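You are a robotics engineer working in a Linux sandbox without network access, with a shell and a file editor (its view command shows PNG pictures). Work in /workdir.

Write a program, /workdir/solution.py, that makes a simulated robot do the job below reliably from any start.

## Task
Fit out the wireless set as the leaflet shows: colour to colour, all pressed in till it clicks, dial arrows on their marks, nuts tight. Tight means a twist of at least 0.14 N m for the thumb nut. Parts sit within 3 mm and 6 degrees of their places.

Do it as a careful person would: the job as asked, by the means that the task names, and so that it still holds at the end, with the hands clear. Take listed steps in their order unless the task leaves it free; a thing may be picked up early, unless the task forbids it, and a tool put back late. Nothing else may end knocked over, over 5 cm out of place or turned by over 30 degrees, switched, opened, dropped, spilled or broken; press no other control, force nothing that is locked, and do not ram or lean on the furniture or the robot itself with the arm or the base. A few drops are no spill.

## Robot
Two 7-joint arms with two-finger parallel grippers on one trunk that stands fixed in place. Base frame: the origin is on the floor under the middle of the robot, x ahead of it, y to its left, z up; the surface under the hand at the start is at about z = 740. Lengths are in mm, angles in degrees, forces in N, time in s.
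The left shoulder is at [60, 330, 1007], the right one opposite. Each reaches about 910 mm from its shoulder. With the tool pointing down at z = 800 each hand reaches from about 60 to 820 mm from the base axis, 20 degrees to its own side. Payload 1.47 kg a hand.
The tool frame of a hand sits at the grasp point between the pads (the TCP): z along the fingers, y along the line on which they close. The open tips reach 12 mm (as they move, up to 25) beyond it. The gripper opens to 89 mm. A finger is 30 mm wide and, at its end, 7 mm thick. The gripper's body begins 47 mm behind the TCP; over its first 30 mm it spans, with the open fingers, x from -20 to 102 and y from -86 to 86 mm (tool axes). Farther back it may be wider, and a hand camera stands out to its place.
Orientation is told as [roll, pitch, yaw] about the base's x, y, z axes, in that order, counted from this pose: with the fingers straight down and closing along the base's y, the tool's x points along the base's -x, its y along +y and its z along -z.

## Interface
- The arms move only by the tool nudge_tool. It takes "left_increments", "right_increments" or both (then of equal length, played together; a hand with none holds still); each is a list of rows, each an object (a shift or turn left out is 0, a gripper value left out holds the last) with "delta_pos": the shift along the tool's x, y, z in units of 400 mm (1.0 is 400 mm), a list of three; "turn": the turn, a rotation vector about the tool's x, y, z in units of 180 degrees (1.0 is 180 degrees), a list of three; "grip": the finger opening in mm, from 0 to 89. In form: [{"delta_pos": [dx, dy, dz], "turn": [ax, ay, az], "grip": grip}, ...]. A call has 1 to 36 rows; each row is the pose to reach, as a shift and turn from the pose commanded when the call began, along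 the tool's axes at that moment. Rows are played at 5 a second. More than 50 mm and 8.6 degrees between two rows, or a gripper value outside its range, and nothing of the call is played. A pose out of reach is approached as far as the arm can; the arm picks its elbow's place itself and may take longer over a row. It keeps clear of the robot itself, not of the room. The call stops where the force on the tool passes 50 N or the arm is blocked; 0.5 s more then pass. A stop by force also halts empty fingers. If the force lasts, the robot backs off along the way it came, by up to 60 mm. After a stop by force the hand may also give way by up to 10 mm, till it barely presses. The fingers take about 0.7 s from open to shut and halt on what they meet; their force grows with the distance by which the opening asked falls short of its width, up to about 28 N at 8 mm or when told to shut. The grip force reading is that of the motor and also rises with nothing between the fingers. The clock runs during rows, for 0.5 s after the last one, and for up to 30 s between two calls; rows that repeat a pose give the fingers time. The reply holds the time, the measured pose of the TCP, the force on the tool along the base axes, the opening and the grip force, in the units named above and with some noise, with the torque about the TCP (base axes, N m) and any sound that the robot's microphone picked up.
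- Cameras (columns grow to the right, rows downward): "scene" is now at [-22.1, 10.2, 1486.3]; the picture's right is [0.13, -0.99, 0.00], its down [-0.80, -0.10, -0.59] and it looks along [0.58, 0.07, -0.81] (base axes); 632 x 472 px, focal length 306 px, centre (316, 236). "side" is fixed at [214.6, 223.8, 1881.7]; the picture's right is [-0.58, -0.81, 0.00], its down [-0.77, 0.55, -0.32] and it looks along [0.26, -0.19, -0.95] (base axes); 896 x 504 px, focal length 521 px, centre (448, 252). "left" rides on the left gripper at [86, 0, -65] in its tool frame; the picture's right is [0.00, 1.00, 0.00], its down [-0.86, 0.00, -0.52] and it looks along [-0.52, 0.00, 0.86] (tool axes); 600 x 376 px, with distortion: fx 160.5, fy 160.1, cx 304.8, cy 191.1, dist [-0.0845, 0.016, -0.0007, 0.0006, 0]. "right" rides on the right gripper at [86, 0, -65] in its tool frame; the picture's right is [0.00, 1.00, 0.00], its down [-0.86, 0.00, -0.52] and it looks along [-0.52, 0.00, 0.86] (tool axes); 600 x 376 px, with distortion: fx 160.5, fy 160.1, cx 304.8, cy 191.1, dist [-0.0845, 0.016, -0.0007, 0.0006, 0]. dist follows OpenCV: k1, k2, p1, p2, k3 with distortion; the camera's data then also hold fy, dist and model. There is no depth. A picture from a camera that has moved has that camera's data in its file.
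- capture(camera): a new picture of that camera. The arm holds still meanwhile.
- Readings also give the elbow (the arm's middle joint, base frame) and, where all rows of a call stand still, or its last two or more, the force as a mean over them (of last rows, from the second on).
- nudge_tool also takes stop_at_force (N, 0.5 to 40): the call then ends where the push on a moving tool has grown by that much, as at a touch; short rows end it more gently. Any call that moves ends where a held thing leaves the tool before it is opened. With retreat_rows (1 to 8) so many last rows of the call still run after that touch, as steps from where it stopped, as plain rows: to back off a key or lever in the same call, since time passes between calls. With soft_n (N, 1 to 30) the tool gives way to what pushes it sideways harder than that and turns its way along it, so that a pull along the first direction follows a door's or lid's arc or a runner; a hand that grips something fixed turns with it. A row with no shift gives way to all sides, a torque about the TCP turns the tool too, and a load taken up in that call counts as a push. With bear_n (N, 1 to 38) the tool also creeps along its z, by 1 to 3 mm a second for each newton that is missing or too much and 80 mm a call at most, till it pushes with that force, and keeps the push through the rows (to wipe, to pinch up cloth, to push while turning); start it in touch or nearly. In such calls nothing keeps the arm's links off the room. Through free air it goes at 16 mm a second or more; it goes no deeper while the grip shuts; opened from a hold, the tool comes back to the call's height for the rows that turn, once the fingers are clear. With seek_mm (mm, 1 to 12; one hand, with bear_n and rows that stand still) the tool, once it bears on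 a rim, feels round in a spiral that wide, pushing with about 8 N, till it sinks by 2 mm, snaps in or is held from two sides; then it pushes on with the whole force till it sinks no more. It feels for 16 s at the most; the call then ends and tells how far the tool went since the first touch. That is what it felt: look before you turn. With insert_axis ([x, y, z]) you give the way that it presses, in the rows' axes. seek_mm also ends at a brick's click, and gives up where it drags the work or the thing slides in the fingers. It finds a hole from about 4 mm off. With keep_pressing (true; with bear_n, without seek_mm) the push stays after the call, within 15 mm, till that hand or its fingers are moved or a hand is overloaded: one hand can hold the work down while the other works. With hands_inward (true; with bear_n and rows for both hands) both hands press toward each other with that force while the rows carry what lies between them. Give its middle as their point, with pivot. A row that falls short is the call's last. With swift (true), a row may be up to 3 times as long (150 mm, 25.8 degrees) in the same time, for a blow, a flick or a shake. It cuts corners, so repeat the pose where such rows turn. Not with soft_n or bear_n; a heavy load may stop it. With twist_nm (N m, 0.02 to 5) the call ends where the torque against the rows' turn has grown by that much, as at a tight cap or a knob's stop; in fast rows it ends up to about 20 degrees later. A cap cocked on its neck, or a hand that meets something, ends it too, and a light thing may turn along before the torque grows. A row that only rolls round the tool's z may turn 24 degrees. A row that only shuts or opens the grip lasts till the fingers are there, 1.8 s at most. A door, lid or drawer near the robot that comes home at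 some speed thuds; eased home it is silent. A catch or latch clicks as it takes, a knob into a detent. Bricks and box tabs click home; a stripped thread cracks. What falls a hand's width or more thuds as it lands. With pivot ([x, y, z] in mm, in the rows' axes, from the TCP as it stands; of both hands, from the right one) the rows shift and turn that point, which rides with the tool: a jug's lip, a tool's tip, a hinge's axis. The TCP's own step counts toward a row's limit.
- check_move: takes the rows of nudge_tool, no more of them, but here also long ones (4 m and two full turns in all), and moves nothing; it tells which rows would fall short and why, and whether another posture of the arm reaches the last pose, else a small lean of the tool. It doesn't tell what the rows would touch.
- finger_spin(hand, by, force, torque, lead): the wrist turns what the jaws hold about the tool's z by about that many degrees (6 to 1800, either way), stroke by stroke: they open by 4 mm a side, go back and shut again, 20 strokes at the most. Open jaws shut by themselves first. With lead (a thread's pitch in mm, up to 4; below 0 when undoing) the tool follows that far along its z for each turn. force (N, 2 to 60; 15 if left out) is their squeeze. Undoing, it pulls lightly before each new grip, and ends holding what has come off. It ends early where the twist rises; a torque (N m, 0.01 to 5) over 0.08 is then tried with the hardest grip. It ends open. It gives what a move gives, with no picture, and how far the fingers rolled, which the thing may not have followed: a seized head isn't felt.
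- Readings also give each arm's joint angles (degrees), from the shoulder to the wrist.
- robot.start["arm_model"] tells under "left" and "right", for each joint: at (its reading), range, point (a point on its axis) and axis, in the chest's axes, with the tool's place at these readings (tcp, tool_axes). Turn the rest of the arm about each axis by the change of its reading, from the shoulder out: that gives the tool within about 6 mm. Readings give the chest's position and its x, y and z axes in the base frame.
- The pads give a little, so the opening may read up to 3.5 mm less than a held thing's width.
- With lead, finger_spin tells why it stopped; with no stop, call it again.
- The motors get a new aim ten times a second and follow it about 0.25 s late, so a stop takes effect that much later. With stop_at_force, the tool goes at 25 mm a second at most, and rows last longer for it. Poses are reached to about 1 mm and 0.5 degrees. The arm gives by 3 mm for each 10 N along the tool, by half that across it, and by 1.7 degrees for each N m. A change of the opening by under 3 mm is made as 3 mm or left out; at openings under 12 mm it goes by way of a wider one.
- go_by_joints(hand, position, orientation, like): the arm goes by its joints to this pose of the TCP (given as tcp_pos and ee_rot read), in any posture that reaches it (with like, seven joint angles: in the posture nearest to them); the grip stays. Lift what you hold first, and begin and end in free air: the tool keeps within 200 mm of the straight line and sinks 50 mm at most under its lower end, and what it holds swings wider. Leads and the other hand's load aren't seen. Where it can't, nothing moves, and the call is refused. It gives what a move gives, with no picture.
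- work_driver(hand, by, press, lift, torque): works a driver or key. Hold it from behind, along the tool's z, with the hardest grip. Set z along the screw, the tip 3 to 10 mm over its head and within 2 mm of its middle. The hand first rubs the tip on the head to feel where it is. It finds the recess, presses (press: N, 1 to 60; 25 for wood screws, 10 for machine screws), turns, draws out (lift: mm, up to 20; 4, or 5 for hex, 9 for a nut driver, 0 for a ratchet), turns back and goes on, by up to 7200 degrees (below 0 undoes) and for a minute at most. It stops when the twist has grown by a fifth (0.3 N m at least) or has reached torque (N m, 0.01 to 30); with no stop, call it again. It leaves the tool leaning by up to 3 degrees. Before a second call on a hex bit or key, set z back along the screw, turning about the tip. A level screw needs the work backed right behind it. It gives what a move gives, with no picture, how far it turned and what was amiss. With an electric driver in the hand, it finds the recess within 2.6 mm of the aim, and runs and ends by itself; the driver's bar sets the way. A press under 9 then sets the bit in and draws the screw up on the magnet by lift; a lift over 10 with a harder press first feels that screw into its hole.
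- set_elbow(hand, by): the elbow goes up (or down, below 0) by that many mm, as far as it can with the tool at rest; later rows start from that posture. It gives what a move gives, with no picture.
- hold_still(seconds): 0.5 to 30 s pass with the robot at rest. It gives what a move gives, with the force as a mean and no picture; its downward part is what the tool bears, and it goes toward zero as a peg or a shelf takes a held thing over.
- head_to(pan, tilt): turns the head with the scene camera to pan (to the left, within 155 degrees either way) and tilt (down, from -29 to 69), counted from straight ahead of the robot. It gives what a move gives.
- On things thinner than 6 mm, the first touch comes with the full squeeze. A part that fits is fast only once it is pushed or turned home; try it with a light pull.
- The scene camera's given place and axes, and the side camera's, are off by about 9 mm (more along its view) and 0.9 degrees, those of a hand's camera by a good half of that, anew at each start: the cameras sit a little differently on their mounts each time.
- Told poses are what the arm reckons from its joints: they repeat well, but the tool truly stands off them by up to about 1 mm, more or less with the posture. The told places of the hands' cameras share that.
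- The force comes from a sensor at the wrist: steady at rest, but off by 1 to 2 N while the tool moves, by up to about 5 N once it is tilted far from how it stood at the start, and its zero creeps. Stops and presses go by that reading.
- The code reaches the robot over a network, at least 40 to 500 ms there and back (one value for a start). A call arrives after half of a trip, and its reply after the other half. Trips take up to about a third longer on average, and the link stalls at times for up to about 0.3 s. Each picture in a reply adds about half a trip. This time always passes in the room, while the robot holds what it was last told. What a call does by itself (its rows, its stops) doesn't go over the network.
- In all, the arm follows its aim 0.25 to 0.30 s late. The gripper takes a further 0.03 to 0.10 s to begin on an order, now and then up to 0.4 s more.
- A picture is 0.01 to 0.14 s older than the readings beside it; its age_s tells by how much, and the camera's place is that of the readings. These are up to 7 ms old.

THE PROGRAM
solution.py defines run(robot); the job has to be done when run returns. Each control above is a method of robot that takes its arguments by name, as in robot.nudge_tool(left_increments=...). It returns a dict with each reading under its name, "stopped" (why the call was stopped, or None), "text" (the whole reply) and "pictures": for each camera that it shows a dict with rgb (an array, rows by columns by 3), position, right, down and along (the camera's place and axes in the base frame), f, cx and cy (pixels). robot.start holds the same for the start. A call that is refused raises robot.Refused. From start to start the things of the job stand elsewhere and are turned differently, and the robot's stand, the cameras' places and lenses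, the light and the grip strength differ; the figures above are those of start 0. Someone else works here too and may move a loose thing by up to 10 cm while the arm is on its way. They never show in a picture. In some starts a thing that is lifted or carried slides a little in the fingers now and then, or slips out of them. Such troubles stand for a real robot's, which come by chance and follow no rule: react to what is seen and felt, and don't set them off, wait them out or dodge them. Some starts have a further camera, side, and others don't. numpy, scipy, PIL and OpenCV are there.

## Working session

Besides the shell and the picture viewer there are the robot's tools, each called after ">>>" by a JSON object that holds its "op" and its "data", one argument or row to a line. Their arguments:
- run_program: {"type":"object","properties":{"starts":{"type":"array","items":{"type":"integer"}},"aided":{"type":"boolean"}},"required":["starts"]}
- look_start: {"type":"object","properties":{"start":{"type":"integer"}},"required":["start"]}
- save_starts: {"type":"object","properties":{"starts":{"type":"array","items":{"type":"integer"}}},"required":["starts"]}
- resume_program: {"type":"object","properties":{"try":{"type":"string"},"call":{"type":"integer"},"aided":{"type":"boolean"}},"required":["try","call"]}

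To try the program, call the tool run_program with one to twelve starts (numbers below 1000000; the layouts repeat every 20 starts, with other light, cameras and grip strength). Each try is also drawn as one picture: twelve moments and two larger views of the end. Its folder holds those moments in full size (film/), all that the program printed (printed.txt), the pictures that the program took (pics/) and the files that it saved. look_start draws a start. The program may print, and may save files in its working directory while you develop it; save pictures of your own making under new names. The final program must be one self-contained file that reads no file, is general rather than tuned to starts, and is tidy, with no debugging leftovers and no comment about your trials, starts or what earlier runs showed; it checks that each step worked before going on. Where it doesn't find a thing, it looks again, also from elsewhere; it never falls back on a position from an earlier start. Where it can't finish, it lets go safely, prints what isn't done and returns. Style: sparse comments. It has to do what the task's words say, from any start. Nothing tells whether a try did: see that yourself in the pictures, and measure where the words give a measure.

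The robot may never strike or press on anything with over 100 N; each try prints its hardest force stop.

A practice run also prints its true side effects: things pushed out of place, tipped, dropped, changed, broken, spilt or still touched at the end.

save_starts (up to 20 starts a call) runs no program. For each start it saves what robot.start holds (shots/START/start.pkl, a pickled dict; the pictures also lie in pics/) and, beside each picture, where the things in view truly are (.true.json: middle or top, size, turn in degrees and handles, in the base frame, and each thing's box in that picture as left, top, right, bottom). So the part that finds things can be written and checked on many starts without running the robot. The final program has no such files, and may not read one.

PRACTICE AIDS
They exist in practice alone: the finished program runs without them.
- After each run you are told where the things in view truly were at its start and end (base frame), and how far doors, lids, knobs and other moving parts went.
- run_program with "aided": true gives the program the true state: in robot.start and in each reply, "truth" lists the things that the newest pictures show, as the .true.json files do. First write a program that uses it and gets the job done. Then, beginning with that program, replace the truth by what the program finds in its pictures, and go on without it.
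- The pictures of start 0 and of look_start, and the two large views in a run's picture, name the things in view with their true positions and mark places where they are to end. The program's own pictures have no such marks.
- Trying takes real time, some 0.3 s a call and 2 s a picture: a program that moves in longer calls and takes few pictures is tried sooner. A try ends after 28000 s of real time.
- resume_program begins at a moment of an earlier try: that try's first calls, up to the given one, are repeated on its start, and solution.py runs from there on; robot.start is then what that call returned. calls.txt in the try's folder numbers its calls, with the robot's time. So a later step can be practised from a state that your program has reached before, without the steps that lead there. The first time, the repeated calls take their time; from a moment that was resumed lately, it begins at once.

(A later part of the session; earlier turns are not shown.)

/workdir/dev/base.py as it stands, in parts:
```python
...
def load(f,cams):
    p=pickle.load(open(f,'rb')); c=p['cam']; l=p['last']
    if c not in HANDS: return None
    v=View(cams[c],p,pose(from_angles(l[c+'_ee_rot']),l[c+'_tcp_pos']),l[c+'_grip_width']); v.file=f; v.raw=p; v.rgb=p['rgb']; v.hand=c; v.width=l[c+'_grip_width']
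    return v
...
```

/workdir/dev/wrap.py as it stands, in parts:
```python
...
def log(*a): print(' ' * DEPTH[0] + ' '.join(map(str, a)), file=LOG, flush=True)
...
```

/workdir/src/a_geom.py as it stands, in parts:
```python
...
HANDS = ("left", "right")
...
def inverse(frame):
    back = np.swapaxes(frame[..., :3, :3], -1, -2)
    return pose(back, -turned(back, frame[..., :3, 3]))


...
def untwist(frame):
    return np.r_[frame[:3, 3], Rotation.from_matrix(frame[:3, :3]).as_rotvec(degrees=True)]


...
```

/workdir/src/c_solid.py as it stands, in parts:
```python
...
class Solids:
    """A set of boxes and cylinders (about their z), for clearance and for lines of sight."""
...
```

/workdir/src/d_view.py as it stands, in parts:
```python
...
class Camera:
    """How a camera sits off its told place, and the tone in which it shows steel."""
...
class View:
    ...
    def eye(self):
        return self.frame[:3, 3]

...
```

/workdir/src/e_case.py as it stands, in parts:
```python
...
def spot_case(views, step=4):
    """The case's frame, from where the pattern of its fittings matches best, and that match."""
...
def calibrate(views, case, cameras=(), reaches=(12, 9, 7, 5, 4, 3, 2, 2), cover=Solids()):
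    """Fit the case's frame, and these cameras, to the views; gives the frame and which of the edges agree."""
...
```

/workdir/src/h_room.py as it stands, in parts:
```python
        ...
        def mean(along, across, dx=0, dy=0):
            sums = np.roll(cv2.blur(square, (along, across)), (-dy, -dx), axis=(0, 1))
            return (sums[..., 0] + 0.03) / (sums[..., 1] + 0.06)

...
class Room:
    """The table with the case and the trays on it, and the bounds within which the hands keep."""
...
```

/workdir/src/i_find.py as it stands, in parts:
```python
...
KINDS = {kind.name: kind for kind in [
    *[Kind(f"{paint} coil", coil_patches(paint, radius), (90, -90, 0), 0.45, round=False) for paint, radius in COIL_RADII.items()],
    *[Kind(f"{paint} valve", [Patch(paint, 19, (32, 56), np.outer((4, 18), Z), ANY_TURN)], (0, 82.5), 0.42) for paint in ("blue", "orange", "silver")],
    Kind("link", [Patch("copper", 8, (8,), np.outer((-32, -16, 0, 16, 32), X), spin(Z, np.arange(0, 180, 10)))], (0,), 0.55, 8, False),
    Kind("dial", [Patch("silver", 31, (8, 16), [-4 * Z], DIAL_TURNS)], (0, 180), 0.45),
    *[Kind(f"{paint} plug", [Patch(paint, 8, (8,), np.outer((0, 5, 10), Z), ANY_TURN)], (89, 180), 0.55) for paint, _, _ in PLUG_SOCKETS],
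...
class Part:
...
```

>>> {"op": "run_program", "data": {
  "starts": [201,203,204,205,208,209,211,215,216],
  "aided": true
}}

```text
start 201: the program ran to its end; ended at 554 s after 245 calls; force stops 0; side effects: none; picture: runs/009_start201/film.png
truly, at the start (base frame, mm): wireless case middle [545.0, 130.0, 792.0], turned -90.0 degrees; copper link middle [390.0, -200.0, 766.0], turned -90.0 degrees; thumb nut middle [570.0, 607.0, 747.0], turned 147.0 degrees; thumb nut middle [481.0, 353.0, 750.0], turned 107.0 degrees; resistor cartridge middle [454.0, -255.0, 766.0], turned -90.0 degrees; small knob middle [513.0, -83.0, 752.0], turned -114.0 degrees; small knob middle [644.0, -90.0, 751.0], turned 115.0 degrees; tuning dial middle [359.0, -78.0, 760.0], turned 88.0 degrees; tuning dial middle [602.0, -326.0, 759.0], turned 112.0 degrees; red plug middle [312.0, 334.0, 747.0], turned -178.0 degrees; yellow plug middle [329.0, 163.0, 747.0], turned -94.0 degrees; blue plug middle [352.0, 277.0, 747.0], turned -100.0 degrees; green coil middle [630.0, -200.0, 792.0], turned -90.0 degrees; red coil middle [630.0, -262.0, 788.0], turned -90.0 degrees; cream coil middle [375.0, -352.0, 749.0], turned 85.0 degrees; silver valve middle [489.0, 604.0, 759.0], turned 34.0 degrees
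truly, at the end (base frame, mm): wireless case middle [545.0, 130.0, 792.0], turned -90.0 degrees; copper link middle [550.0, 6.0, 829.0], turned -90.0 degrees; thumb nut middle [550.0, 40.0, 839.0], turned 114.0 degrees; thumb nut middle [481.0, 353.0, 750.0], turned 107.0 degrees; resistor cartridge middle [454.0, -255.0, 766.0], turned -90.0 degrees; small knob middle [513.0, -83.0, 752.0], turned -114.0 degrees; small knob middle [644.0, -90.0, 751.0], turned 115.0 degrees; tuning dial middle [359.0, -78.0, 760.0], turned 88.0 degrees; tuning dial middle [602.0, -326.0, 759.0], turned 112.0 degrees; red plug middle [312.0, 334.0, 747.0], turned -178.0 degrees; yellow plug middle [329.0, 163.0, 747.0], turned -94.0 degrees; blue plug middle [352.0, 277.0, 747.0], turned -100.0 degrees; green coil middle [630.0, -200.0, 792.0], turned -90.0 degrees; red coil middle [630.0, -262.0, 788.0], turned -90.0 degrees; cream coil middle [375.0, -352.0, 749.0], turned 85.0 degrees; silver valve middle [489.0, 604.0, 759.0], turned 34.0 degrees
[('link', np.False_, True), ('nut', np.True_, np.True_)]

start 203: the program ran to its end; ended at 245 s after 133 calls; force stops 0; side effects: none; picture: runs/009_start203/film.png
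truly, at the start (base frame, mm): wireless case middle [643.0, 165.0, 792.0], turned -87.0 degrees; copper link middle [490.0, -150.0, 766.0], turned -90.0 degrees; thumb nut middle [676.0, 417.0, 763.0], turned -9.0 degrees; thumb nut middle [462.0, 227.0, 747.0], turned 51.0 degrees; resistor cartridge middle [553.0, -205.0, 766.0], turned -90.0 degrees; small knob middle [424.0, -12.0, 751.0], turned -48.0 degrees; small knob middle [516.0, -281.0, 751.0], turned 157.0 degrees; tuning dial middle [626.0, -164.0, 767.0], turned -62.0 degrees; tuning dial middle [681.0, -275.0, 759.0], turned -104.0 degrees; red plug middle [436.0, 517.0, 747.0], turned 162.0 degrees; yellow plug middle [419.0, 468.0, 747.0], turned -151.0 degrees; blue plug middle [434.0, 314.0, 747.0], turned -124.0 degrees; green coil middle [730.0, -150.0, 792.0], turned -90.0 degrees; red coil middle [730.0, -212.0, 788.0], turned -90.0 degrees; cream coil middle [577.0, -300.0, 749.0], turned -91.0 degrees; silver valve middle [496.0, 438.0, 775.0], turned 108.0 degrees
truly, at the end (base frame, mm): wireless case middle [643.0, 165.0, 792.0], turned -87.0 degrees; copper link middle [490.0, -150.0, 766.0], turned -90.0 degrees; thumb nut middle [676.0, 417.0, 763.0], turned -9.0 degrees; thumb nut middle [462.0, 227.0, 747.0], turned 51.0 degrees; resistor cartridge middle [553.0, -205.0, 766.0], turned -90.0 degrees; small knob middle [424.0, -12.0, 751.0], turned -48.0 degrees; small knob middle [516.0, -281.0, 751.0], turned 157.0 degrees; tuning dial middle [570.0, 137.0, 832.0], turned -87.0 degrees; tuning dial middle [573.0, 62.0, 832.0], turned -93.0 degrees; red plug middle [436.0, 517.0, 747.0], turned 162.0 degrees; yellow plug middle [419.0, 468.0, 747.0], turned -151.0 degrees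; blue plug middle [434.0, 314.0, 747.0], turned -124.0 degrees; green coil middle [730.0, -150.0, 792.0], turned -90.0 degrees; red coil middle [730.0, -212.0, 788.0], turned -90.0 degrees; cream coil middle [577.0, -300.0, 749.0], turned -91.0 degrees; silver valve middle [496.0, 438.0, 775.0], turned 108.0 degrees
[('dial', np.True_, True), ('dial', np.True_, True)]

start 204: the program ran to its end; ended at 373 s after 232 calls; force stops 0; side effects: none; picture: runs/009_start204/film.png
truly, at the start (base frame, mm): wireless case middle [595.0, 130.0, 792.0], turned -90.0 degrees; copper link middle [443.0, -199.0, 766.0], turned -88.0 degrees; thumb nut middle [543.0, 612.0, 747.0], turned -96.0 degrees; thumb nut middle [486.0, 602.0, 747.0], turned 7.0 degrees; resistor cartridge middle [508.0, -252.0, 766.0], turned -88.0 degrees; small knob middle [457.0, -51.0, 751.0], turned -168.0 degrees; small knob middle [675.0, -120.0, 767.0], turned 149.0 degrees; tuning dial middle [568.0, -123.0, 767.0], turned -160.0 degrees; tuning dial middle [589.0, -242.0, 767.0], turned -38.0 degrees; red plug middle [434.0, 308.0, 747.0], turned 173.0 degrees; yellow plug middle [396.0, 339.0, 747.0], turned -118.0 degrees; blue plug middle [392.0, 298.0, 747.0], turned 80.0 degrees; green coil middle [683.0, -191.0, 792.0], turned -88.0 degrees; red coil middle [685.0, -253.0, 788.0], turned -88.0 degrees; cream coil middle [697.0, -361.0, 749.0], turned -9.0 degrees; silver valve middle [656.0, 606.0, 759.0], turned -95.0 degrees
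truly, at the end (base frame, mm): wireless case middle [595.0, 130.0, 792.0], turned -90.0 degrees; copper link middle [443.0, -199.0, 766.0], turned -88.0 degrees; thumb nut middle [543.0, 612.0, 747.0], turned -96.0 degrees; thumb nut middle [486.0, 602.0, 747.0], turned 7.0 degrees; resistor cartridge middle [508.0, -252.0, 766.0], turned -88.0 degrees; small knob middle [457.0, -51.0, 751.0], turned -168.0 degrees; small knob middle [675.0, -120.0, 767.0], turned 149.0 degrees; tuning dial middle [568.0, -123.0, 767.0], turned -160.0 degrees; tuning dial middle [589.0, -242.0, 767.0], turned -38.0 degrees; red plug middle [434.0, 308.0, 747.0], turned 173.0 degrees; yellow plug middle [396.0, 339.0, 747.0], turned -118.0 degrees; blue plug middle [392.0, 298.0, 747.0], turned 80.0 degrees; green coil middle [683.0, -191.0, 792.0], turned -88.0 degrees; red coil middle [685.0, -253.0, 788.0], turned -88.0 degrees; cream coil middle [697.0, -361.0, 749.0], turned -9.0 degrees; silver valve middle [674.0, 263.0, 869.0], turned -92.0 degrees
[('silver valve', np.True_, False), ('blue valve', np.True_, False)]

start 205: the program ran to its end; ended at 323 s after 216 calls; force stops 0; side effects: none; picture: runs/009_start205/film.png
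truly, at the start (base frame, mm): wireless case middle [645.0, 130.0, 792.0], turned -90.0 degrees; copper link middle [499.0, -204.0, 766.0], turned -86.0 degrees; thumb nut middle [411.0, 403.0, 747.0], turned 59.0 degrees; thumb nut middle [415.0, 491.0, 747.0], turned 107.0 degrees; resistor cartridge middle [566.0, -255.0, 766.0], turned -86.0 degrees; small knob middle [685.0, -109.0, 767.0], turned -102.0 degrees; small knob middle [621.0, -349.0, 751.0], turned 1.0 degrees; tuning dial middle [629.0, -232.0, 767.0], turned -75.0 degrees; tuning dial middle [474.0, -12.0, 751.0], turned 169.0 degrees; red plug middle [465.0, 157.0, 747.0], turned -96.0 degrees; yellow plug middle [465.0, 353.0, 747.0], turned -131.0 degrees; blue plug middle [458.0, 294.0, 747.0], turned 124.0 degrees; green coil middle [739.0, -187.0, 792.0], turned -86.0 degrees; red coil middle [743.0, -249.0, 788.0], turned -86.0 degrees; cream coil middle [431.0, -222.0, 749.0], turned 90.0 degrees; silver valve middle [573.0, 589.0, 759.0], turned 124.0 degrees
truly, at the end (base frame, mm): wireless case middle [645.0, 130.0, 792.0], turned -90.0 degrees; copper link middle [502.0, -204.0, 766.0], turned -88.0 degrees; thumb nut middle [411.0, 403.0, 747.0], turned 59.0 degrees; thumb nut middle [415.0, 491.0, 747.0], turned 107.0 degrees; resistor cartridge middle [650.0, 108.0, 828.0], turned 90.0 degrees; small knob middle [686.0, -109.0, 767.0], turned -102.0 degrees; small knob middle [621.0, -349.0, 751.0], turned 1.0 degrees; tuning dial middle [631.0, -232.0, 767.0], turned -75.0 degrees; tuning dial middle [570.0, 105.0, 832.0], turned -90.0 degrees; red plug middle [465.0, 157.0, 747.0], turned -96.0 degrees; yellow plug middle [465.0, 353.0, 747.0], turned -131.0 degrees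; blue plug middle [570.0, 225.0, 838.0], turned 131.0 degrees; green coil middle [740.0, -187.0, 792.0], turned -86.0 degrees; red coil middle [744.0, -249.0, 788.0], turned -86.0 degrees; cream coil middle [431.0, -222.0, 749.0], turned 90.0 degrees; silver valve middle [573.0, 589.0, 759.0], turned 124.0 degrees
[('blue plug', np.True_, True), ('cartridge', np.False_, True), ('dial', np.True_, True)]

start 208: the program ran to its end; ended at 1325 s after 981 calls; force stops 0; side effects: clockwork leaflet was pushed out of place; picture: runs/009_start208/film.png
truly, at the start (base frame, mm): wireless case middle [573.0, 51.0, 792.0], turned -89.0 degrees; copper link middle [402.0, -291.0, 766.0], turned -89.0 degrees; thumb nut middle [414.0, 175.0, 747.0], turned 80.0 degrees; thumb nut middle [633.0, 409.0, 763.0], turned 69.0 degrees; resistor cartridge middle [466.0, -345.0, 766.0], turned -89.0 degrees; small knob middle [372.0, -139.0, 751.0], turned -90.0 degrees; small knob middle [649.0, -438.0, 751.0], turned 92.0 degrees; tuning dial middle [478.0, -233.0, 767.0], turned -56.0 degrees; tuning dial middle [580.0, -443.0, 751.0], turned -27.0 degrees; red plug middle [413.0, 244.0, 747.0], turned 8.0 degrees; yellow plug middle [392.0, 92.0, 747.0], turned -121.0 degrees; blue plug middle [454.0, 480.0, 747.0], turned 147.0 degrees; green coil middle [642.0, -287.0, 792.0], turned -89.0 degrees; red coil middle [643.0, -349.0, 788.0], turned -89.0 degrees; cream coil middle [641.0, -225.0, 784.0], turned -89.0 degrees; silver valve middle [539.0, 497.0, 759.0], turned 44.0 degrees
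truly, at the end (base frame, mm): wireless case middle [573.0, 51.0, 792.0], turned -89.0 degrees; copper link middle [421.0, -284.0, 766.0], turned -88.0 degrees; thumb nut middle [414.0, 175.0, 747.0], turned 80.0 degrees; thumb nut middle [633.0, 409.0, 763.0], turned 69.0 degrees; resistor cartridge middle [487.0, -336.0, 766.0], turned -88.0 degrees; small knob middle [372.0, -139.0, 751.0], turned -90.0 degrees; small knob middle [649.0, -438.0, 751.0], turned 92.0 degrees; tuning dial middle [497.0, -225.0, 767.0], turned -55.0 degrees; tuning dial middle [580.0, -443.0, 751.0], turned -27.0 degrees; red plug middle [413.0, 244.0, 747.0], turned 8.0 degrees; yellow plug middle [392.0, 92.0, 747.0], turned -121.0 degrees; blue plug middle [454.0, 480.0, 747.0], turned 147.0 degrees; green coil middle [661.0, -276.0, 792.0], turned -88.0 degrees; red coil middle [664.0, -338.0, 788.0], turned -87.0 degrees; cream coil middle [660.0, -215.0, 784.0], turned -88.0 degrees; silver valve middle [539.0, 497.0, 759.0], turned 44.0 degrees
[('green coil', False, False), ('cream coil', False, False)]

start 209: the program ran to its end; ended at 281 s after 163 calls; force stops 0; side effects: none; picture: runs/009_start209/film.png
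truly, at the start (base frame, mm): wireless case middle [578.0, 36.0, 792.0], turned -92.0 degrees; copper link middle [438.0, -295.0, 766.0], turned -91.0 degrees; thumb nut middle [424.0, 277.0, 763.0], turned 37.0 degrees; thumb nut middle [367.0, 372.0, 747.0], turned -120.0 degrees; resistor cartridge middle [501.0, -351.0, 766.0], turned -91.0 degrees; small knob middle [388.0, -212.0, 751.0], turned 12.0 degrees; small knob middle [379.0, -19.0, 751.0], turned -123.0 degrees; tuning dial middle [563.0, -235.0, 767.0], turned -90.0 degrees; tuning dial middle [684.0, -222.0, 767.0], turned 135.0 degrees; red plug middle [363.0, 286.0, 747.0], turned -134.0 degrees; yellow plug middle [579.0, 510.0, 747.0], turned 48.0 degrees; blue plug middle [520.0, 524.0, 747.0], turned -72.0 degrees; green coil middle [678.0, -298.0, 792.0], turned -91.0 degrees; red coil middle [678.0, -360.0, 788.0], turned -91.0 degrees; cream coil middle [694.0, -421.0, 749.0], turned -16.0 degrees; silver valve middle [486.0, 420.0, 775.0], turned -111.0 degrees
truly, at the end (base frame, mm): wireless case middle [578.0, 36.0, 792.0], turned -92.0 degrees; copper link middle [438.0, -295.0, 766.0], turned -91.0 degrees; thumb nut middle [424.0, 277.0, 763.0], turned 37.0 degrees; thumb nut middle [367.0, 372.0, 747.0], turned -120.0 degrees; resistor cartridge middle [501.0, -351.0, 766.0], turned -91.0 degrees; small knob middle [388.0, -212.0, 751.0], turned 12.0 degrees; small knob middle [379.0, -19.0, 751.0], turned -123.0 degrees; tuning dial middle [563.0, -235.0, 767.0], turned -90.0 degrees; tuning dial middle [684.0, -222.0, 767.0], turned 135.0 degrees; red plug middle [507.0, 203.0, 838.0], turned -172.0 degrees; yellow plug middle [506.0, 167.0, 842.0], turned 92.0 degrees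; blue plug middle [520.0, 524.0, 747.0], turned -72.0 degrees; green coil middle [678.0, -298.0, 792.0], turned -91.0 degrees; red coil middle [678.0, -360.0, 788.0], turned -91.0 degrees; cream coil middle [694.0, -421.0, 749.0], turned -16.0 degrees; silver valve middle [486.0, 420.0, 775.0], turned -111.0 degrees
[('red plug', np.True_, True), ('yellow plug', np.False_, False)]

start 211: the program ran to its end; ended at 484 s after 290 calls; force stops 0; side effects: none; picture: runs/009_start211/film.png
truly, at the start (base frame, mm): wireless case middle [645.0, 180.0, 792.0], turned -90.0 degrees; copper link middle [482.0, -159.0, 766.0], turned -101.0 degrees; thumb nut middle [439.0, 442.0, 747.0], turned 47.0 degrees; thumb nut middle [528.0, 509.0, 763.0], turned 165.0 degrees; resistor cartridge middle [533.0, -225.0, 766.0], turned -101.0 degrees; small knob middle [680.0, -63.0, 752.0], turned 174.0 degrees; small knob middle [464.0, 20.0, 751.0], turned 81.0 degrees; tuning dial middle [472.0, -66.0, 767.0], turned -14.0 degrees; tuning dial middle [620.0, -206.0, 767.0], turned 12.0 degrees; red plug middle [589.0, 395.0, 747.0], turned 18.0 degrees; yellow plug middle [464.0, 190.0, 747.0], turned 117.0 degrees; blue plug middle [478.0, 643.0, 747.0], turned -75.0 degrees; green coil middle [717.0, -204.0, 792.0], turned -101.0 degrees; red coil middle [706.0, -265.0, 788.0], turned -101.0 degrees; cream coil middle [471.0, 101.0, 749.0], turned 62.0 degrees; silver valve middle [563.0, 678.0, 759.0], turned -6.0 degrees
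truly, at the end (base frame, mm): wireless case middle [645.0, 180.0, 792.0], turned -90.0 degrees; copper link middle [482.0, -159.0, 766.0], turned -101.0 degrees; thumb nut middle [439.0, 442.0, 747.0], turned 47.0 degrees; thumb nut middle [528.0, 509.0, 763.0], turned 165.0 degrees; resistor cartridge middle [533.0, -225.0, 766.0], turned -101.0 degrees; small knob middle [680.0, -63.0, 752.0], turned 174.0 degrees; small knob middle [464.0, 20.0, 751.0], turned 81.0 degrees; tuning dial middle [472.0, -66.0, 767.0], turned -14.0 degrees; tuning dial middle [620.0, -206.0, 767.0], turned 12.0 degrees; red plug middle [589.0, 395.0, 747.0], turned 18.0 degrees; yellow plug middle [464.0, 190.0, 747.0], turned 117.0 degrees; blue plug middle [478.0, 643.0, 747.0], turned -75.0 degrees; green coil middle [717.0, -204.0, 792.0], turned -101.0 degrees; red coil middle [706.0, -265.0, 788.0], turned -101.0 degrees; cream coil middle [471.0, 101.0, 749.0], turned 62.0 degrees; silver valve middle [725.0, 135.0, 865.0], turned -91.0 degrees
[('orange valve', np.True_, True), ('silver valve', np.False_, True)]

start 215: the program ran to its end; ended at 604 s after 425 calls; force stops 0; side effects: none; picture: runs/009_start215/film.png
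truly, at the start (base frame, mm): wireless case middle [595.0, 180.0, 792.0], turned -90.0 degrees; copper link middle [445.0, -135.0, 766.0], turned -92.0 degrees; thumb nut middle [543.0, 636.0, 747.0], turned 98.0 degrees; thumb nut middle [504.0, 586.0, 763.0], turned 43.0 degrees; resistor cartridge middle [507.0, -193.0, 766.0], turned -92.0 degrees; small knob middle [691.0, -75.0, 767.0], turned 44.0 degrees; small knob middle [546.0, -272.0, 751.0], turned 78.0 degrees; tuning dial middle [404.0, 76.0, 751.0], turned 173.0 degrees; tuning dial middle [664.0, -296.0, 751.0], turned 63.0 degrees; red plug middle [433.0, 189.0, 747.0], turned -55.0 degrees; yellow plug middle [372.0, 524.0, 747.0], turned -139.0 degrees; blue plug middle [581.0, 643.0, 747.0], turned -102.0 degrees; green coil middle [685.0, -144.0, 792.0], turned -92.0 degrees; red coil middle [683.0, -206.0, 788.0], turned -92.0 degrees; cream coil middle [533.0, -304.0, 749.0], turned 102.0 degrees; silver valve middle [713.0, 658.0, 759.0], turned 27.0 degrees
truly, at the end (base frame, mm): wireless case middle [595.0, 180.0, 792.0], turned -90.0 degrees; copper link middle [445.0, -135.0, 766.0], turned -92.0 degrees; thumb nut middle [543.0, 636.0, 747.0], turned 98.0 degrees; thumb nut middle [504.0, 586.0, 763.0], turned 43.0 degrees; resistor cartridge middle [507.0, -193.0, 766.0], turned -92.0 degrees; small knob middle [691.0, -75.0, 767.0], turned 44.0 degrees; small knob middle [520.0, 225.0, 832.0], turned -2.0 degrees; tuning dial middle [404.0, 76.0, 751.0], turned 173.0 degrees; tuning dial middle [664.0, -296.0, 751.0], turned 63.0 degrees; red plug middle [433.0, 189.0, 747.0], turned -55.0 degrees; yellow plug middle [372.0, 524.0, 747.0], turned -139.0 degrees; blue plug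 middle [581.0, 643.0, 747.0], turned -102.0 degrees; green coil middle [685.0, -144.0, 792.0], turned -92.0 degrees; red coil middle [683.0, -206.0, 788.0], turned -92.0 degrees; cream coil middle [533.0, -304.0, 749.0], turned 102.0 degrees; silver valve middle [713.0, 658.0, 759.0], turned 27.0 degrees
[('knob', np.True_, True), ('knob', False, False)]

start 216: the program ran to its end; ended at 242 s after 138 calls; force stops 0; side effects: none; picture: runs/009_start216/film.png
truly, at the start (base frame, mm): wireless case middle [595.0, 80.0, 792.0], turned -90.0 degrees; copper link middle [459.0, -268.0, 766.0], turned -88.0 degrees; thumb nut middle [457.0, 543.0, 747.0], turned -137.0 degrees; thumb nut middle [445.0, 286.0, 747.0], turned 102.0 degrees; resistor cartridge middle [524.0, -321.0, 766.0], turned -88.0 degrees; small knob middle [428.0, 115.0, 751.0], turned -8.0 degrees; small knob middle [422.0, -113.0, 751.0], turned 68.0 degrees; tuning dial middle [583.0, -322.0, 767.0], turned 165.0 degrees; tuning dial middle [700.0, -391.0, 751.0], turned 123.0 degrees; red plug middle [520.0, 582.0, 747.0], turned 3.0 degrees; yellow plug middle [351.0, 242.0, 747.0], turned 125.0 degrees; blue plug middle [702.0, 569.0, 747.0], turned 35.0 degrees; green coil middle [699.0, -260.0, 792.0], turned -88.0 degrees; red coil middle [701.0, -322.0, 788.0], turned -88.0 degrees; cream coil middle [697.0, -198.0, 784.0], turned -88.0 degrees; silver valve middle [599.0, 579.0, 759.0], turned 17.0 degrees
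truly, at the end (base frame, mm): wireless case middle [595.0, 80.0, 792.0], turned -90.0 degrees; copper link middle [459.0, -268.0, 766.0], turned -88.0 degrees; thumb nut middle [457.0, 543.0, 747.0], turned -137.0 degrees; thumb nut middle [445.0, 286.0, 747.0], turned 102.0 degrees; resistor cartridge middle [599.0, 54.0, 831.0], turned 88.0 degrees; small knob middle [428.0, 115.0, 751.0], turned -8.0 degrees; small knob middle [520.0, 125.0, 832.0], turned 127.0 degrees; tuning dial middle [623.0, -254.0, 767.0], turned 167.0 degrees; tuning dial middle [700.0, -391.0, 751.0], turned 123.0 degrees; red plug middle [520.0, 582.0, 747.0], turned 3.0 degrees; yellow plug middle [351.0, 242.0, 747.0], turned 125.0 degrees; blue plug middle [702.0, 569.0, 747.0], turned 35.0 degrees; green coil middle [699.0, -260.0, 792.0], turned -88.0 degrees; red coil middle [701.0, -322.0, 788.0], turned -88.0 degrees; cream coil middle [697.0, -198.0, 784.0], turned -88.0 degrees; silver valve middle [599.0, 579.0, 759.0], turned 17.0 degrees
[('cartridge', np.True_, False), ('knob', np.True_, True)]
```

```bash
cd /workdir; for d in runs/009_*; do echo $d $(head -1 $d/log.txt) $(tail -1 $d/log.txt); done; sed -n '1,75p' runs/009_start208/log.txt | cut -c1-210
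```

```text
runs/009_start201 BEGIN 6 11:33:12 /workdir/runs/009_start201 END 11:46:14 cpu 36 rss 563 t 554.0
runs/009_start203 BEGIN 1 11:32:35 /workdir/runs/009_start203 END 11:39:10 cpu 29 rss 561 t 245.1
runs/009_start204 BEGIN 4 11:33:09 /workdir/runs/009_start204 END 11:42:01 cpu 32 rss 563 t 372.5
runs/009_start205 BEGIN 8 11:33:46 /workdir/runs/009_start205 END 11:41:44 cpu 35 rss 561 t 322.7
runs/009_start208 BEGIN 3 11:32:35 /workdir/runs/009_start208 END 11:57:00 cpu 97 rss 609 t 1325.0
runs/009_start209 BEGIN 2 11:32:35 /workdir/runs/009_start209 END 11:39:59 cpu 29 rss 561 t 280.4
runs/009_start211 BEGIN 5 11:33:12 /workdir/runs/009_start211 END 11:44:43 cpu 35 rss 561 t 484.1
runs/009_start215 BEGIN 7 11:33:12 /workdir/runs/009_start215 END 11:46:05 cpu 48 rss 562 t 603.5
runs/009_start216 BEGIN 0 11:32:35 /workdir/runs/009_start216 END 11:39:18 cpu 31 rss 514 t 241.6
BEGIN 3 11:32:35 /workdir/runs/009_start208
> survey
 #1 go_by l t=2 [ 400.2  400.9 1094. ] [-0.  0.  0.] F [ 0.2 -0.2  0.2] g 88.7    2s
 #3 go_by r t=4 [ 400.1 -260.5 1094.4] [0. 0. 0.] F [ 0.5  0.4 -0.1] g 88.7    1s
 camera moved since 0.8
 #5 go_by l t=9 [ 501.5  409.7 1069.3] [   0.   20. -180.] F [0.2 0.4 0.1] g 88.7    5s
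 camera moved since 1.3
 #7 go_by r t=14 [ 502.2 -269.5 1069.5] [  0.  20. 180.] F [ 0.2 -0.1  0.2] g 88.7    4s
 camera moved since 1.0
 #9 go_by r t=23 [ 329.6 -439.9 1130.4] [ -0.   0. 180.] F [-0.3  0.2  0.1] g 88.7    8s
 #10 go_by l t=26 [552.6 136.1 919.9] [  -0.    1. -100.] F [ 0.  -0.1 -0.1] g 88.7    4s
 camera moved since 1.4
 #12 go_by l t=28 [525.7 103.4 923.3] [  -0.   26. -140.] F [0.  0.1 0.1] g 88.7    2s
 camera moved since 1.5
 #14 go_by l t=31 [580.5 123.4 919.1] [ -0.  -9. 180.] F [0.4 0.  0. ] g 88.7    2s
 camera moved since 1.7
 #16 go_by l t=34 [529.9 148.2 921.9] [ -0.  26. 130.] F [-0.1  0.  -0.1] g 88.7    4s
 camera moved since 1.4
 #18 go_by l t=37 [549.8 138.2 920.7] [-0. 16. 90.] F [-0.1  0.   0. ] g 88.7    2s
 camera moved since 0.9
 #20 go_by l t=40 [ 330.7  439.3 1130.3] [ 0.  0. 90.] F [-0.1  0.1 -0.1] g 88.7    3s
 #21 go_by r t=44 [552.2 -48.4 919.7] [ -0.   2. 100.] F [ 0.3  0.3 -0.5] g 88.7    5s
 camera moved since 0.8
 #23 go_by r t=46 [525.6 -16.2 922. ] [  0.  26. 140.] F [-0.3 -0.1  0.2] g 88.7    2s
 camera moved since 1.0
 #25 go_by r t=49 [580.3 -36.3 919.2] [ -0.  -9. 180.] F [0.1 0.  0.3] g 88.7    3s
 camera moved since 1.0
 #27 go_by r t=52 [529.9 -60.3 922.8] [  -0.   26. -130.] F [ 0.1 -0.1  0.2] g 88.7    3s
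 camera moved since 1.0
 #29 go_by r t=55 [549.8 -49.7 920.8] [  0.  16. -90.] F [0.2 0.  0.1] g 88.7    2s
 camera moved since 0.5
 > sweep
  #31 go_by l t=60 [607.1 486.2 886.6] [  0.  15. 180.] F [ 0.  -0.2  0.1] g 88.7    5s
  #32 go_by r t=62 [549.1 -49.3 970.8] [  0.  16. -90.] F [-0.3  0.1  0.3] g 88.7    2s
  #33 go_by r t=64 [ 607.5 -294.1  886.7] [ -0.  15. 180.] F [0.  0.  0.5] g 88.7    3s
  #34 nudge l t=66 [607.2 486.1 886.6] [  0.  15. 180.] F [0. 0. 0.] g 88.7    1s
  camera moved since 1.4
  camera moved since 1.0
  #37 nudge l t=69 [507.4 486.4 886.6] [  0.  15. 180.] F [ 0.  -0.2 -0.1] g 88.7    3s
  camera moved since 1.4
  camera moved since 1.4
  #40 nudge l t=72 [407.1 486.2 886.4] [  0.  15. 180.] F [ 0.2  0.1 -0.1] g 88.7    2s
  camera moved since 1.4
  camera moved since 1.2
  #43 nudge l t=75 [307.  486.1 886.7] [  0.  15. 180.] F [ 0.   0.1 -0.1] g 88.7    2s
  camera moved since 1.3
  camera moved since 1.2
  #46 nudge l t=78 [306.9 226.2 886.9] [  -0.   15. -180.] F [ 0.1 -0.1  0. ] g 88.7    2s
  camera moved since 1.3
  camera moved since 1.0
  #49 nudge l t=82 [407.2 226.6 886.7] [ -0.  15. 180.] F [-0.1  0.  -0.1] g 88.7    2s
  camera moved since 1.2
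  camera moved since 1.0
  #52 nudge l t=84 [507.  226.9 886.6] [  0.  15. 180.] F [-0.1  0.   0. ] g 88.7    3s
  camera moved since 0.9
  camera moved since 1.0
  #55 nudge l t=88 [606.9 226.4 886.7] [  0.  15. 180.] F [ 0.  -0.1 -0.3] g 88.7    2s
  camera moved since 1.5
  camera moved since 1.0
  #58 nudge l t=91 [606.6 -33.3 886.9] [   0.   15. -180.] F [0.1 0.1 0.1] g 88.7    3s
  camera moved since 1.8
  camera moved since 1.1
  #61 nudge l t=94 [506.5 -32.5 886.7] [  0.  15. 180.] F [ 0.  -0.1 -0.2] g 88.7    2s
  camera moved since 1.6
  camera moved since 1.0
  #64 nudge l t=97 [407.2 -33.2 886.7] [  0.  15. 180.] F [-0.2  0.1  0. ] g 88.7    2s
  camera moved since 1.2
  camera moved since 1.2
  #67 nudge l t=100 [307.1 -32.9 886.9] [  0.  15. 180.] F [ 0.1 -0.1 -0.1] g 88.7    2s
  camera moved since 1.4
  camera moved since 1.1
 < sweep [v35 v36 v38 v39 v41] cpu 0.5
 > find [<link None s=0.00 > <nut None s=0.00 > <nut None s=0.00 > <cartridge None s=0.00 > <knob None s=0.00 >] [v35 v36 v38 v39 v41]
 < find  [<link [ 398.3 -291.2  761.6] z[ 15   9 -98] x-92 s=0.58 | T-off [3.7 0.2 4.4] yaw=-89.0 tilt=0> <nut [632.9 409.2 763.5] z[  0   0 100] x-2 s=0.81 | T-off [ 0.1 -0.2 -0.5] yaw=69.0 tilt=0> <nut [414.8
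< survey  cpu 33.4
```

View /workdir/runs/009_start208/film.png

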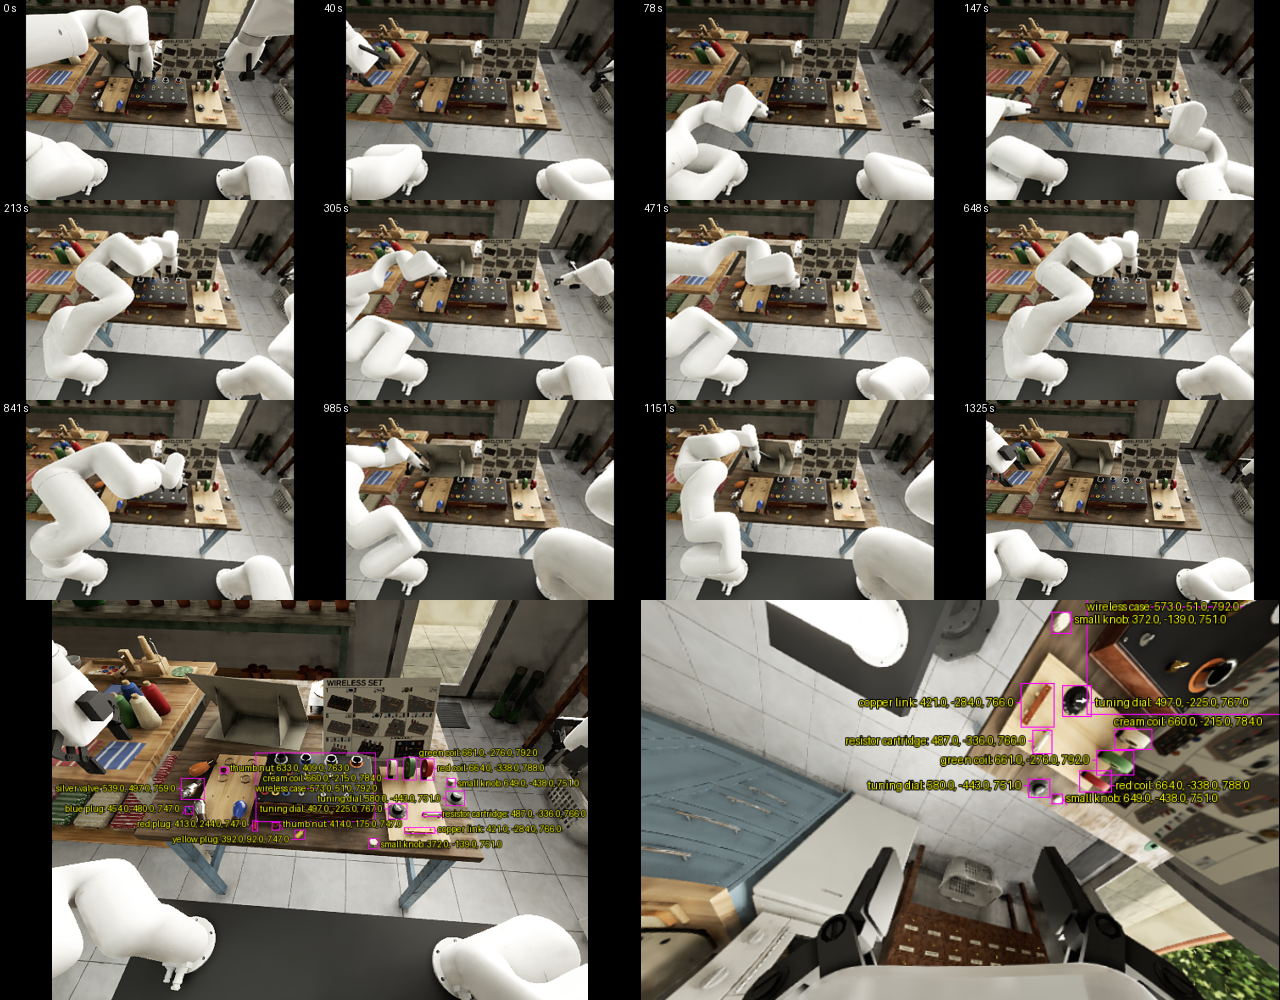

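```bash
cd /workdir; cat > lg.sh <<'E'
# lg.sh RUN [from to] : decisions only (with -m: moves too)
f=$(ls -d /workdir/runs/*$1 | tail -1)/log.txt
if [ "$4" = m ]; then grep -v "camera moved" $f | sed -n "${2},${3}p" | cut -c1-${W:-230}; else grep -v "camera moved" $f | grep -n "" | grep -vE "^[0-9]+: *#[0-9]+ (go_by|nudge).*[0-9}]   +[0-9]+s$" | grep -vE "> (size_up|follow_case|best_spin|let_go|study_hold|route|find|sweep)|< (let_go|advance|sweep)" | awk -F: -v a=${2:-1} -v b=${3:-99999} '$1>=a && $1<=b' | cut -c1-${W:-230}; fi
E
bash lg.sh 208 | head -70
```

```text
1:BEGIN 3 11:32:35 /workdir/runs/009_start208
2:> survey
37: < find  [<link [ 398.3 -291.2  761.6] z[ 15   9 -98] x-92 s=0.58 | T-off [3.7 0.2 4.4] yaw=-89.0 tilt=0> <nut [632.9 409.2 763.5] z[  0   0 100] x-2 s=0.81 | T-off [ 0.1 -0.2 -0.5] yaw=69.0 tilt=0> <nut [414.8 178.  752.5] z[ 
38:< survey  cpu 33.4
39:> advance seat green coil
46:  #81 nudge l t=143 [326.1 556.2 886.9] [   0.   29. -180.] F [-0.6 -0.1  0.1] g 88.7   ["right hand out of reach, approached as far as the arm can: row 2 (row 2: the arm would meet the robot's body; "] 1s
47:  #84 nudge l t=147 [320.9 514.1 887.8] [   0.   29. -180.] F [-0.2  0.1  0.1] g 88.7   ["right hand out of reach, approached as far as the arm can: row 1 (row 1: the arm would meet the robot's body; "] 3s
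48:  #87 nudge l t=150 [326.5 495.2 886.7] [   0.   29. -180.] F [-0.1 -0.1 -0.1] g 88.7   ["left hand out of reach, approached as far as the arm can: row 1 (row 1: the arm would meet the robot's body; s"] 2s
49:  #90 nudge l t=153 [327.1 494.4 887.1] [   0.   29. -180.] F [-0.1  0.2 -0.2] g 88.7   ["left hand out of reach, approached as far as the arm can: row 1 (row 1: the arm would meet the robot's body; s", "right hand out of reach
57: < find  cpu 6.1
70:  #135 nudge l t=213 [609.4  -7.2 892.5] [  0.  -1. 180.] F [-0.1  0.1 -0.6] g 88.7   ['right hand out of reach, approached as far as the arm can: row 4 (row 4: the arm is stretched; short by 10.0 m'] 2s
76: < find  [<green coil None s=0.00 > <red coil [ 633.4 -349.1  785.5] z[  0   0 100] x94 s=0.40 | T-off [9.6 0.1 2.5] yaw=-89.0 tilt=0>] cpu 3.4
94: < find  cpu 2.2
95:! advance TROUBLE no green coil was found
96:> recover
97:< recover  cpu 0.0
98:> advance seat green coil
107:  #200 nudge l t=296 [292.4 527.5 887.7] [ -0.  29. 180.] F [ 0.1  0.3 -0.2] g 88.7   ["left hand out of reach, approached as far as the arm can: row 1 (row 1: the arm would meet the robot's body; s", 'right hand out of reach,
108:  #203 nudge l t=298 [292.4 527.7 887.7] [ -0.  29. 180.] F [-0.1  0.2 -0.4] g 88.7   ["left hand out of reach, approached as far as the arm can: row 1 (row 1: the arm would meet the robot's body; s", 'right hand out of reach,
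109:  #206 nudge l t=301 [314.9 501.7 887.7] [  -0.   29. -180.] F [-0.3  0.1  0.1] g 88.7   ["left hand out of reach, approached as far as the arm can: row 1 (row 1: the arm would meet the robot's body; s"] 2s
117: < find  cpu 2.9
131:  #252 nudge l t=360 [609.3  -7.2 892.4] [   0.   -1. -180.] F [-0.1  0.1 -0.4] g 88.7   ['right hand out of reach, approached as far as the arm can: row 4 (row 4: the arm is stretched; short by 12.0 m'] 2s
137: < find  cpu 1.5
155: < find  cpu 2.2
156:! advance TROUBLE no green coil was found
157:> recover
158:< recover  cpu 0.0
159:> advance seat green coil
168:  #317 nudge l t=443 [293.3 527.2 887.5] [ -0.  29. 180.] F [-0.2  0.6 -0.2] g 88.7   ["left hand out of reach, approached as far as the arm can: row 1 (row 1: the arm would meet the robot's body; s", 'right hand out of reach,
169:  #320 nudge l t=445 [293.5 527.3 887.4] [ -0.  29. 180.] F [-0.3  0.6  0.1] g 88.7   ["left hand out of reach, approached as far as the arm can: row 1 (row 1: the arm would meet the robot's body; s", 'right hand out of reach,
170:  #323 nudge l t=448 [314.2 502.  887.7] [  -0.   29. -180.] F [-0.4  0.5  0.1] g 88.7   ["left hand out of reach, approached as far as the arm can: row 1 (row 1: the arm would meet the robot's body; s"] 2s
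178: < find  cpu 3.0
192:  #369 nudge l t=506 [609.4  -7.4 891.7] [   0.   -1. -180.] F [-0.3  0.5 -0.1] g 88.7   ['right hand out of reach, approached as far as the arm can: row 4 (row 4: the arm is stretched; short by 10.0 m'] 2s
198: < find  cpu 1.4
216: < find  cpu 2.3
217:! advance TROUBLE no green coil was found
218:> recover
219:< recover  cpu 0.0
220:> advance seat green coil
229:  #434 nudge l t=588 [292.9 527.4 887.2] [  -0.   29. -180.] F [-0.4  0.5 -0.3] g 88.7   ["left hand out of reach, approached as far as the arm can: row 1 (row 1: the arm would meet the robot's body; s", 'right hand out of rea
230:  #437 nudge l t=590 [293.  527.5 887.2] [  -0.   29. -180.] F [-0.4  0.8  0. ] g 88.7   ["left hand out of reach, approached as far as the arm can: row 1 (row 1: the arm would meet the robot's body; s", 'right hand out of rea
231:  #440 nudge l t=593 [314.1 501.6 887.7] [   0.   29. -180.] F [-0.3  0.5 -0.1] g 88.7   ["left hand out of reach, approached as far as the arm can: row 1 (row 1: the arm would meet the robot's body; s"] 2s
239: < find  cpu 2.3
253:  #486 nudge l t=648 [609.2  -7.4 892.1] [ -0.  -1. 180.] F [-0.6  0.3 -0.2] g 88.7   ['right hand out of reach, approached as far as the arm can: row 4 (row 4: the arm is stretched; short by 11.0 m'] 2s
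259: < find  cpu 1.4
277: < find  cpu 1.9
278:! advance TROUBLE no green coil was found
279:> recover
280:< recover  cpu 0.0
281:> advance seat green coil
290:  #551 nudge l t=728 [292.7 527.5 887.4] [  -0.   29. -180.] F [-0.3  0.9 -0.1] g 88.7   ["left hand out of reach, approached as far as the arm can: row 1 (row 1: the arm would meet the robot's body; s", 'right hand out of rea
291:  #554 nudge l t=730 [293.2 527.3 887.5] [  -0.   29. -180.] F [-0.2  0.7  0. ] g 88.7   ["left hand out of reach, approached as far as the arm can: row 1 (row 1: the arm would meet the robot's body; s", 'right hand out of rea
292:  #557 nudge l t=734 [315.  501.4 887.2] [   0.   29. -180.] F [-0.3  0.4  0.2] g 88.7   ["left hand out of reach, approached as far as the arm can: row 1 (row 1: the arm would meet the robot's body; s"] 2s
300: < find  cpu 2.4
314:  #603 nudge l t=792 [609.3  -6.9 892.2] [   0.   -1. -180.] F [ 0.3  0.5 -0.1] g 88.7   ['right hand out of reach, approached as far as the arm can: row 4 (row 4: the arm is stretched; short by 10.0 m'] 2s
320: < find  cpu 1.2
338: < find  cpu 1.9
339:! advance TROUBLE no green coil was found
340:> recover
341:< recover  cpu 0.0
342:> advance seat green coil
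351:  #668 nudge l t=872 [292.4 527.1 887.3] [   0.   29. -180.] F [-0.4  0.4 -0.2] g 88.7   ["left hand out of reach, approached as far as the arm can: row 1 (row 1: the arm would meet the robot's body; s", 'right hand out of rea
352:  #671 nudge l t=874 [292.2 527.2 887.2] [   0.   29. -180.] F [-0.5  0.6 -0.1] g 88.7   ["left hand out of reach, approached as far as the arm can: row 1 (row 1: the arm would meet the robot's body; s", 'right hand out of rea
353:  #674 nudge l t=877 [314.9 501.8 887.4] [ -0.  29. 180.] F [-0.6  0.5 -0.1] g 88.7   ["left hand out of reach, approached as far as the arm can: row 1 (row 1: the arm would meet the robot's body; s"] 1s
361: < find  cpu 2.3
375:  #720 nudge l t=932 [609.4  -7.8 892.5] [  0.  -1. 180.] F [-0.4  0.2  0.1] g 88.7   ['right hand out of reach, approached as far as the arm can: row 4 (row 4: the arm is stretched; short by 11.0 m'] 2s
381: < find  [<green coil [ 643.7 -282.   789.5] z[  0   0 100] x95 s=0.29 | T-off [-1.7 -5.   2.5] yaw=-89.0 tilt=0>] cpu 1.3
382: > inspect <green coil [ 643.7 -282.   789.5] z[  0   0 100] x95 s=0.29 | T-off [-1.7 -5.   2.5] yaw=-89.0 tilt=0>
389:  < size_up False <green coil [ 643.7 -282.   789.5] z[  0   0 100] x95 s=0.24 | T-off [-1.7 -5.   2.5] yaw=-89.0 tilt=0> cpu 0.0
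390:  > seek_near <green coil None s=0.24 > [ 643.7 -282.   789.5]
```

```bash
cd /workdir; cat >> dev/base.py <<'E'

class Run:
    def __init__(s,name):
        s.dir=sorted(glob.glob(f'/workdir/runs/*{name}'))[-1]; d=s.d=pickle.load(open(s.dir+'/events.pkl','rb')); s.events=d['events']
        s.cams={h:Camera(*d['cams'][h]) for h in HANDS}; r=d['room']; s.room=Room(r['case'],r['trays']); s.start=d['start']
        s.room.__dict__.update({k:(Solids(*v) if k in('extras','back') else v) for k,v in r.items()})
        s.ids=sorted(d['views'])
    def view(s,n):
        h,tool,w=s.d['views'][n]; f=f'{s.dir}/pics/{n:03d}_{h}'; p=json.load(open(f+'.json')); p['rgb']=cv2.imread(f+'.png')[...,::-1].copy()
        v=View(s.cams[h],p,tool,w); v.n=n; v.rgb=v.image; v.hand=h; v.width=w; return v
    def views(s,a,b): return [s.view(n) for n in s.ids if a<n<=b]
    def named(s,name): return [e for e in s.events if e['name']==name]
    def parts(s,e): return [Part(KINDS[k],f,sc,True if st else None) for _,k,f,sc,st in e['parts']]
E
cat > dev/t41.py <<'E'
exec(open('dev/base.py').read())
for name in sys.argv[1:]:
    R=Run(name); V=R.views(0,30); over,cal=V[:4],V[4:]
    out=[]
    for h in HANDS:
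        W=[v for v in cal if v.hand==h]; _,a=calibrate(W,R.room.case,(),(2,))
        out+=[h,untwist(R.cams[h].mount).round(1),len(a),a.mean().round(2)]
    M={h:R.cams[h].mount for h in HANDS}
    for h in HANDS: R.cams[h].mount=np.eye(4)
    c,m=spot_case(over)
    print(name,*out,untwist(inverse(R.room.case)@c)[[0,1,5]].round(1),m.round(2))
E
python dev/t41.py 201 203 204 205 208 209 211 215 216
```

```text
Traceback (most recent call last):
  File "/workdir/dev/t41.py", line 3, in <module>
    R=Run(name); V=R.views(0,30); over,cal=V[:4],V[4:]
                   ~~~~~~~^^^^^^
  File "<string>", line 54, in views
  File "<string>", line 52, in view
FileNotFoundError: [Errno 2] No such file or directory: '/workdir/runs/009_start201/pics/006_left.json'
```

```bash
cd /workdir; ls runs/009_start201/pics | grep png | head -30 | tr '\n' ' '; ls runs/009_start201/pics | wc -l; head -12 runs/009_start201/calls.txt;  python -c "
import pickle;d=pickle.load(open('runs/009_start201/events.pkl','rb'));print(len(d['views']),sorted(d['views'])[:30])"
```

```text
000_left.png 000_right.png 000_scene.png 000_side.png 002_left.png 004_right.png 007_left.png 009_right.png 014_left.png 017_left.png 019_left.png 022_left.png 024_left.png 028_right.png 031_right.png 033_right.png 036_right.png 038_right.png 045_left.png 046_right.png 048_left.png 049_right.png 052_left.png 053_right.png 055_left.png 056_right.png 059_left.png 060_right.png 062_left.png 063_right.png 178
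1 2.4 s go_by_joints
2 2.7 s capture
3 4.5 s go_by_joints
4 4.8 s capture
5 9.2 s go_by_joints
6 9.5 s capture
7 14.0 s go_by_joints
8 14.3 s capture
9 23.6 s go_by_joints
10 26.5 s go_by_joints
11 26.9 s capture
12 29.6 s go_by_joints
85 [2, 4, 6, 8, 11, 13, 15, 17, 19, 22, 24, 26, 28, 30, 35, 36, 38, 39, 41, 42, 44, 45, 47, 48, 50, 51, 53, 54, 56, 57]
```

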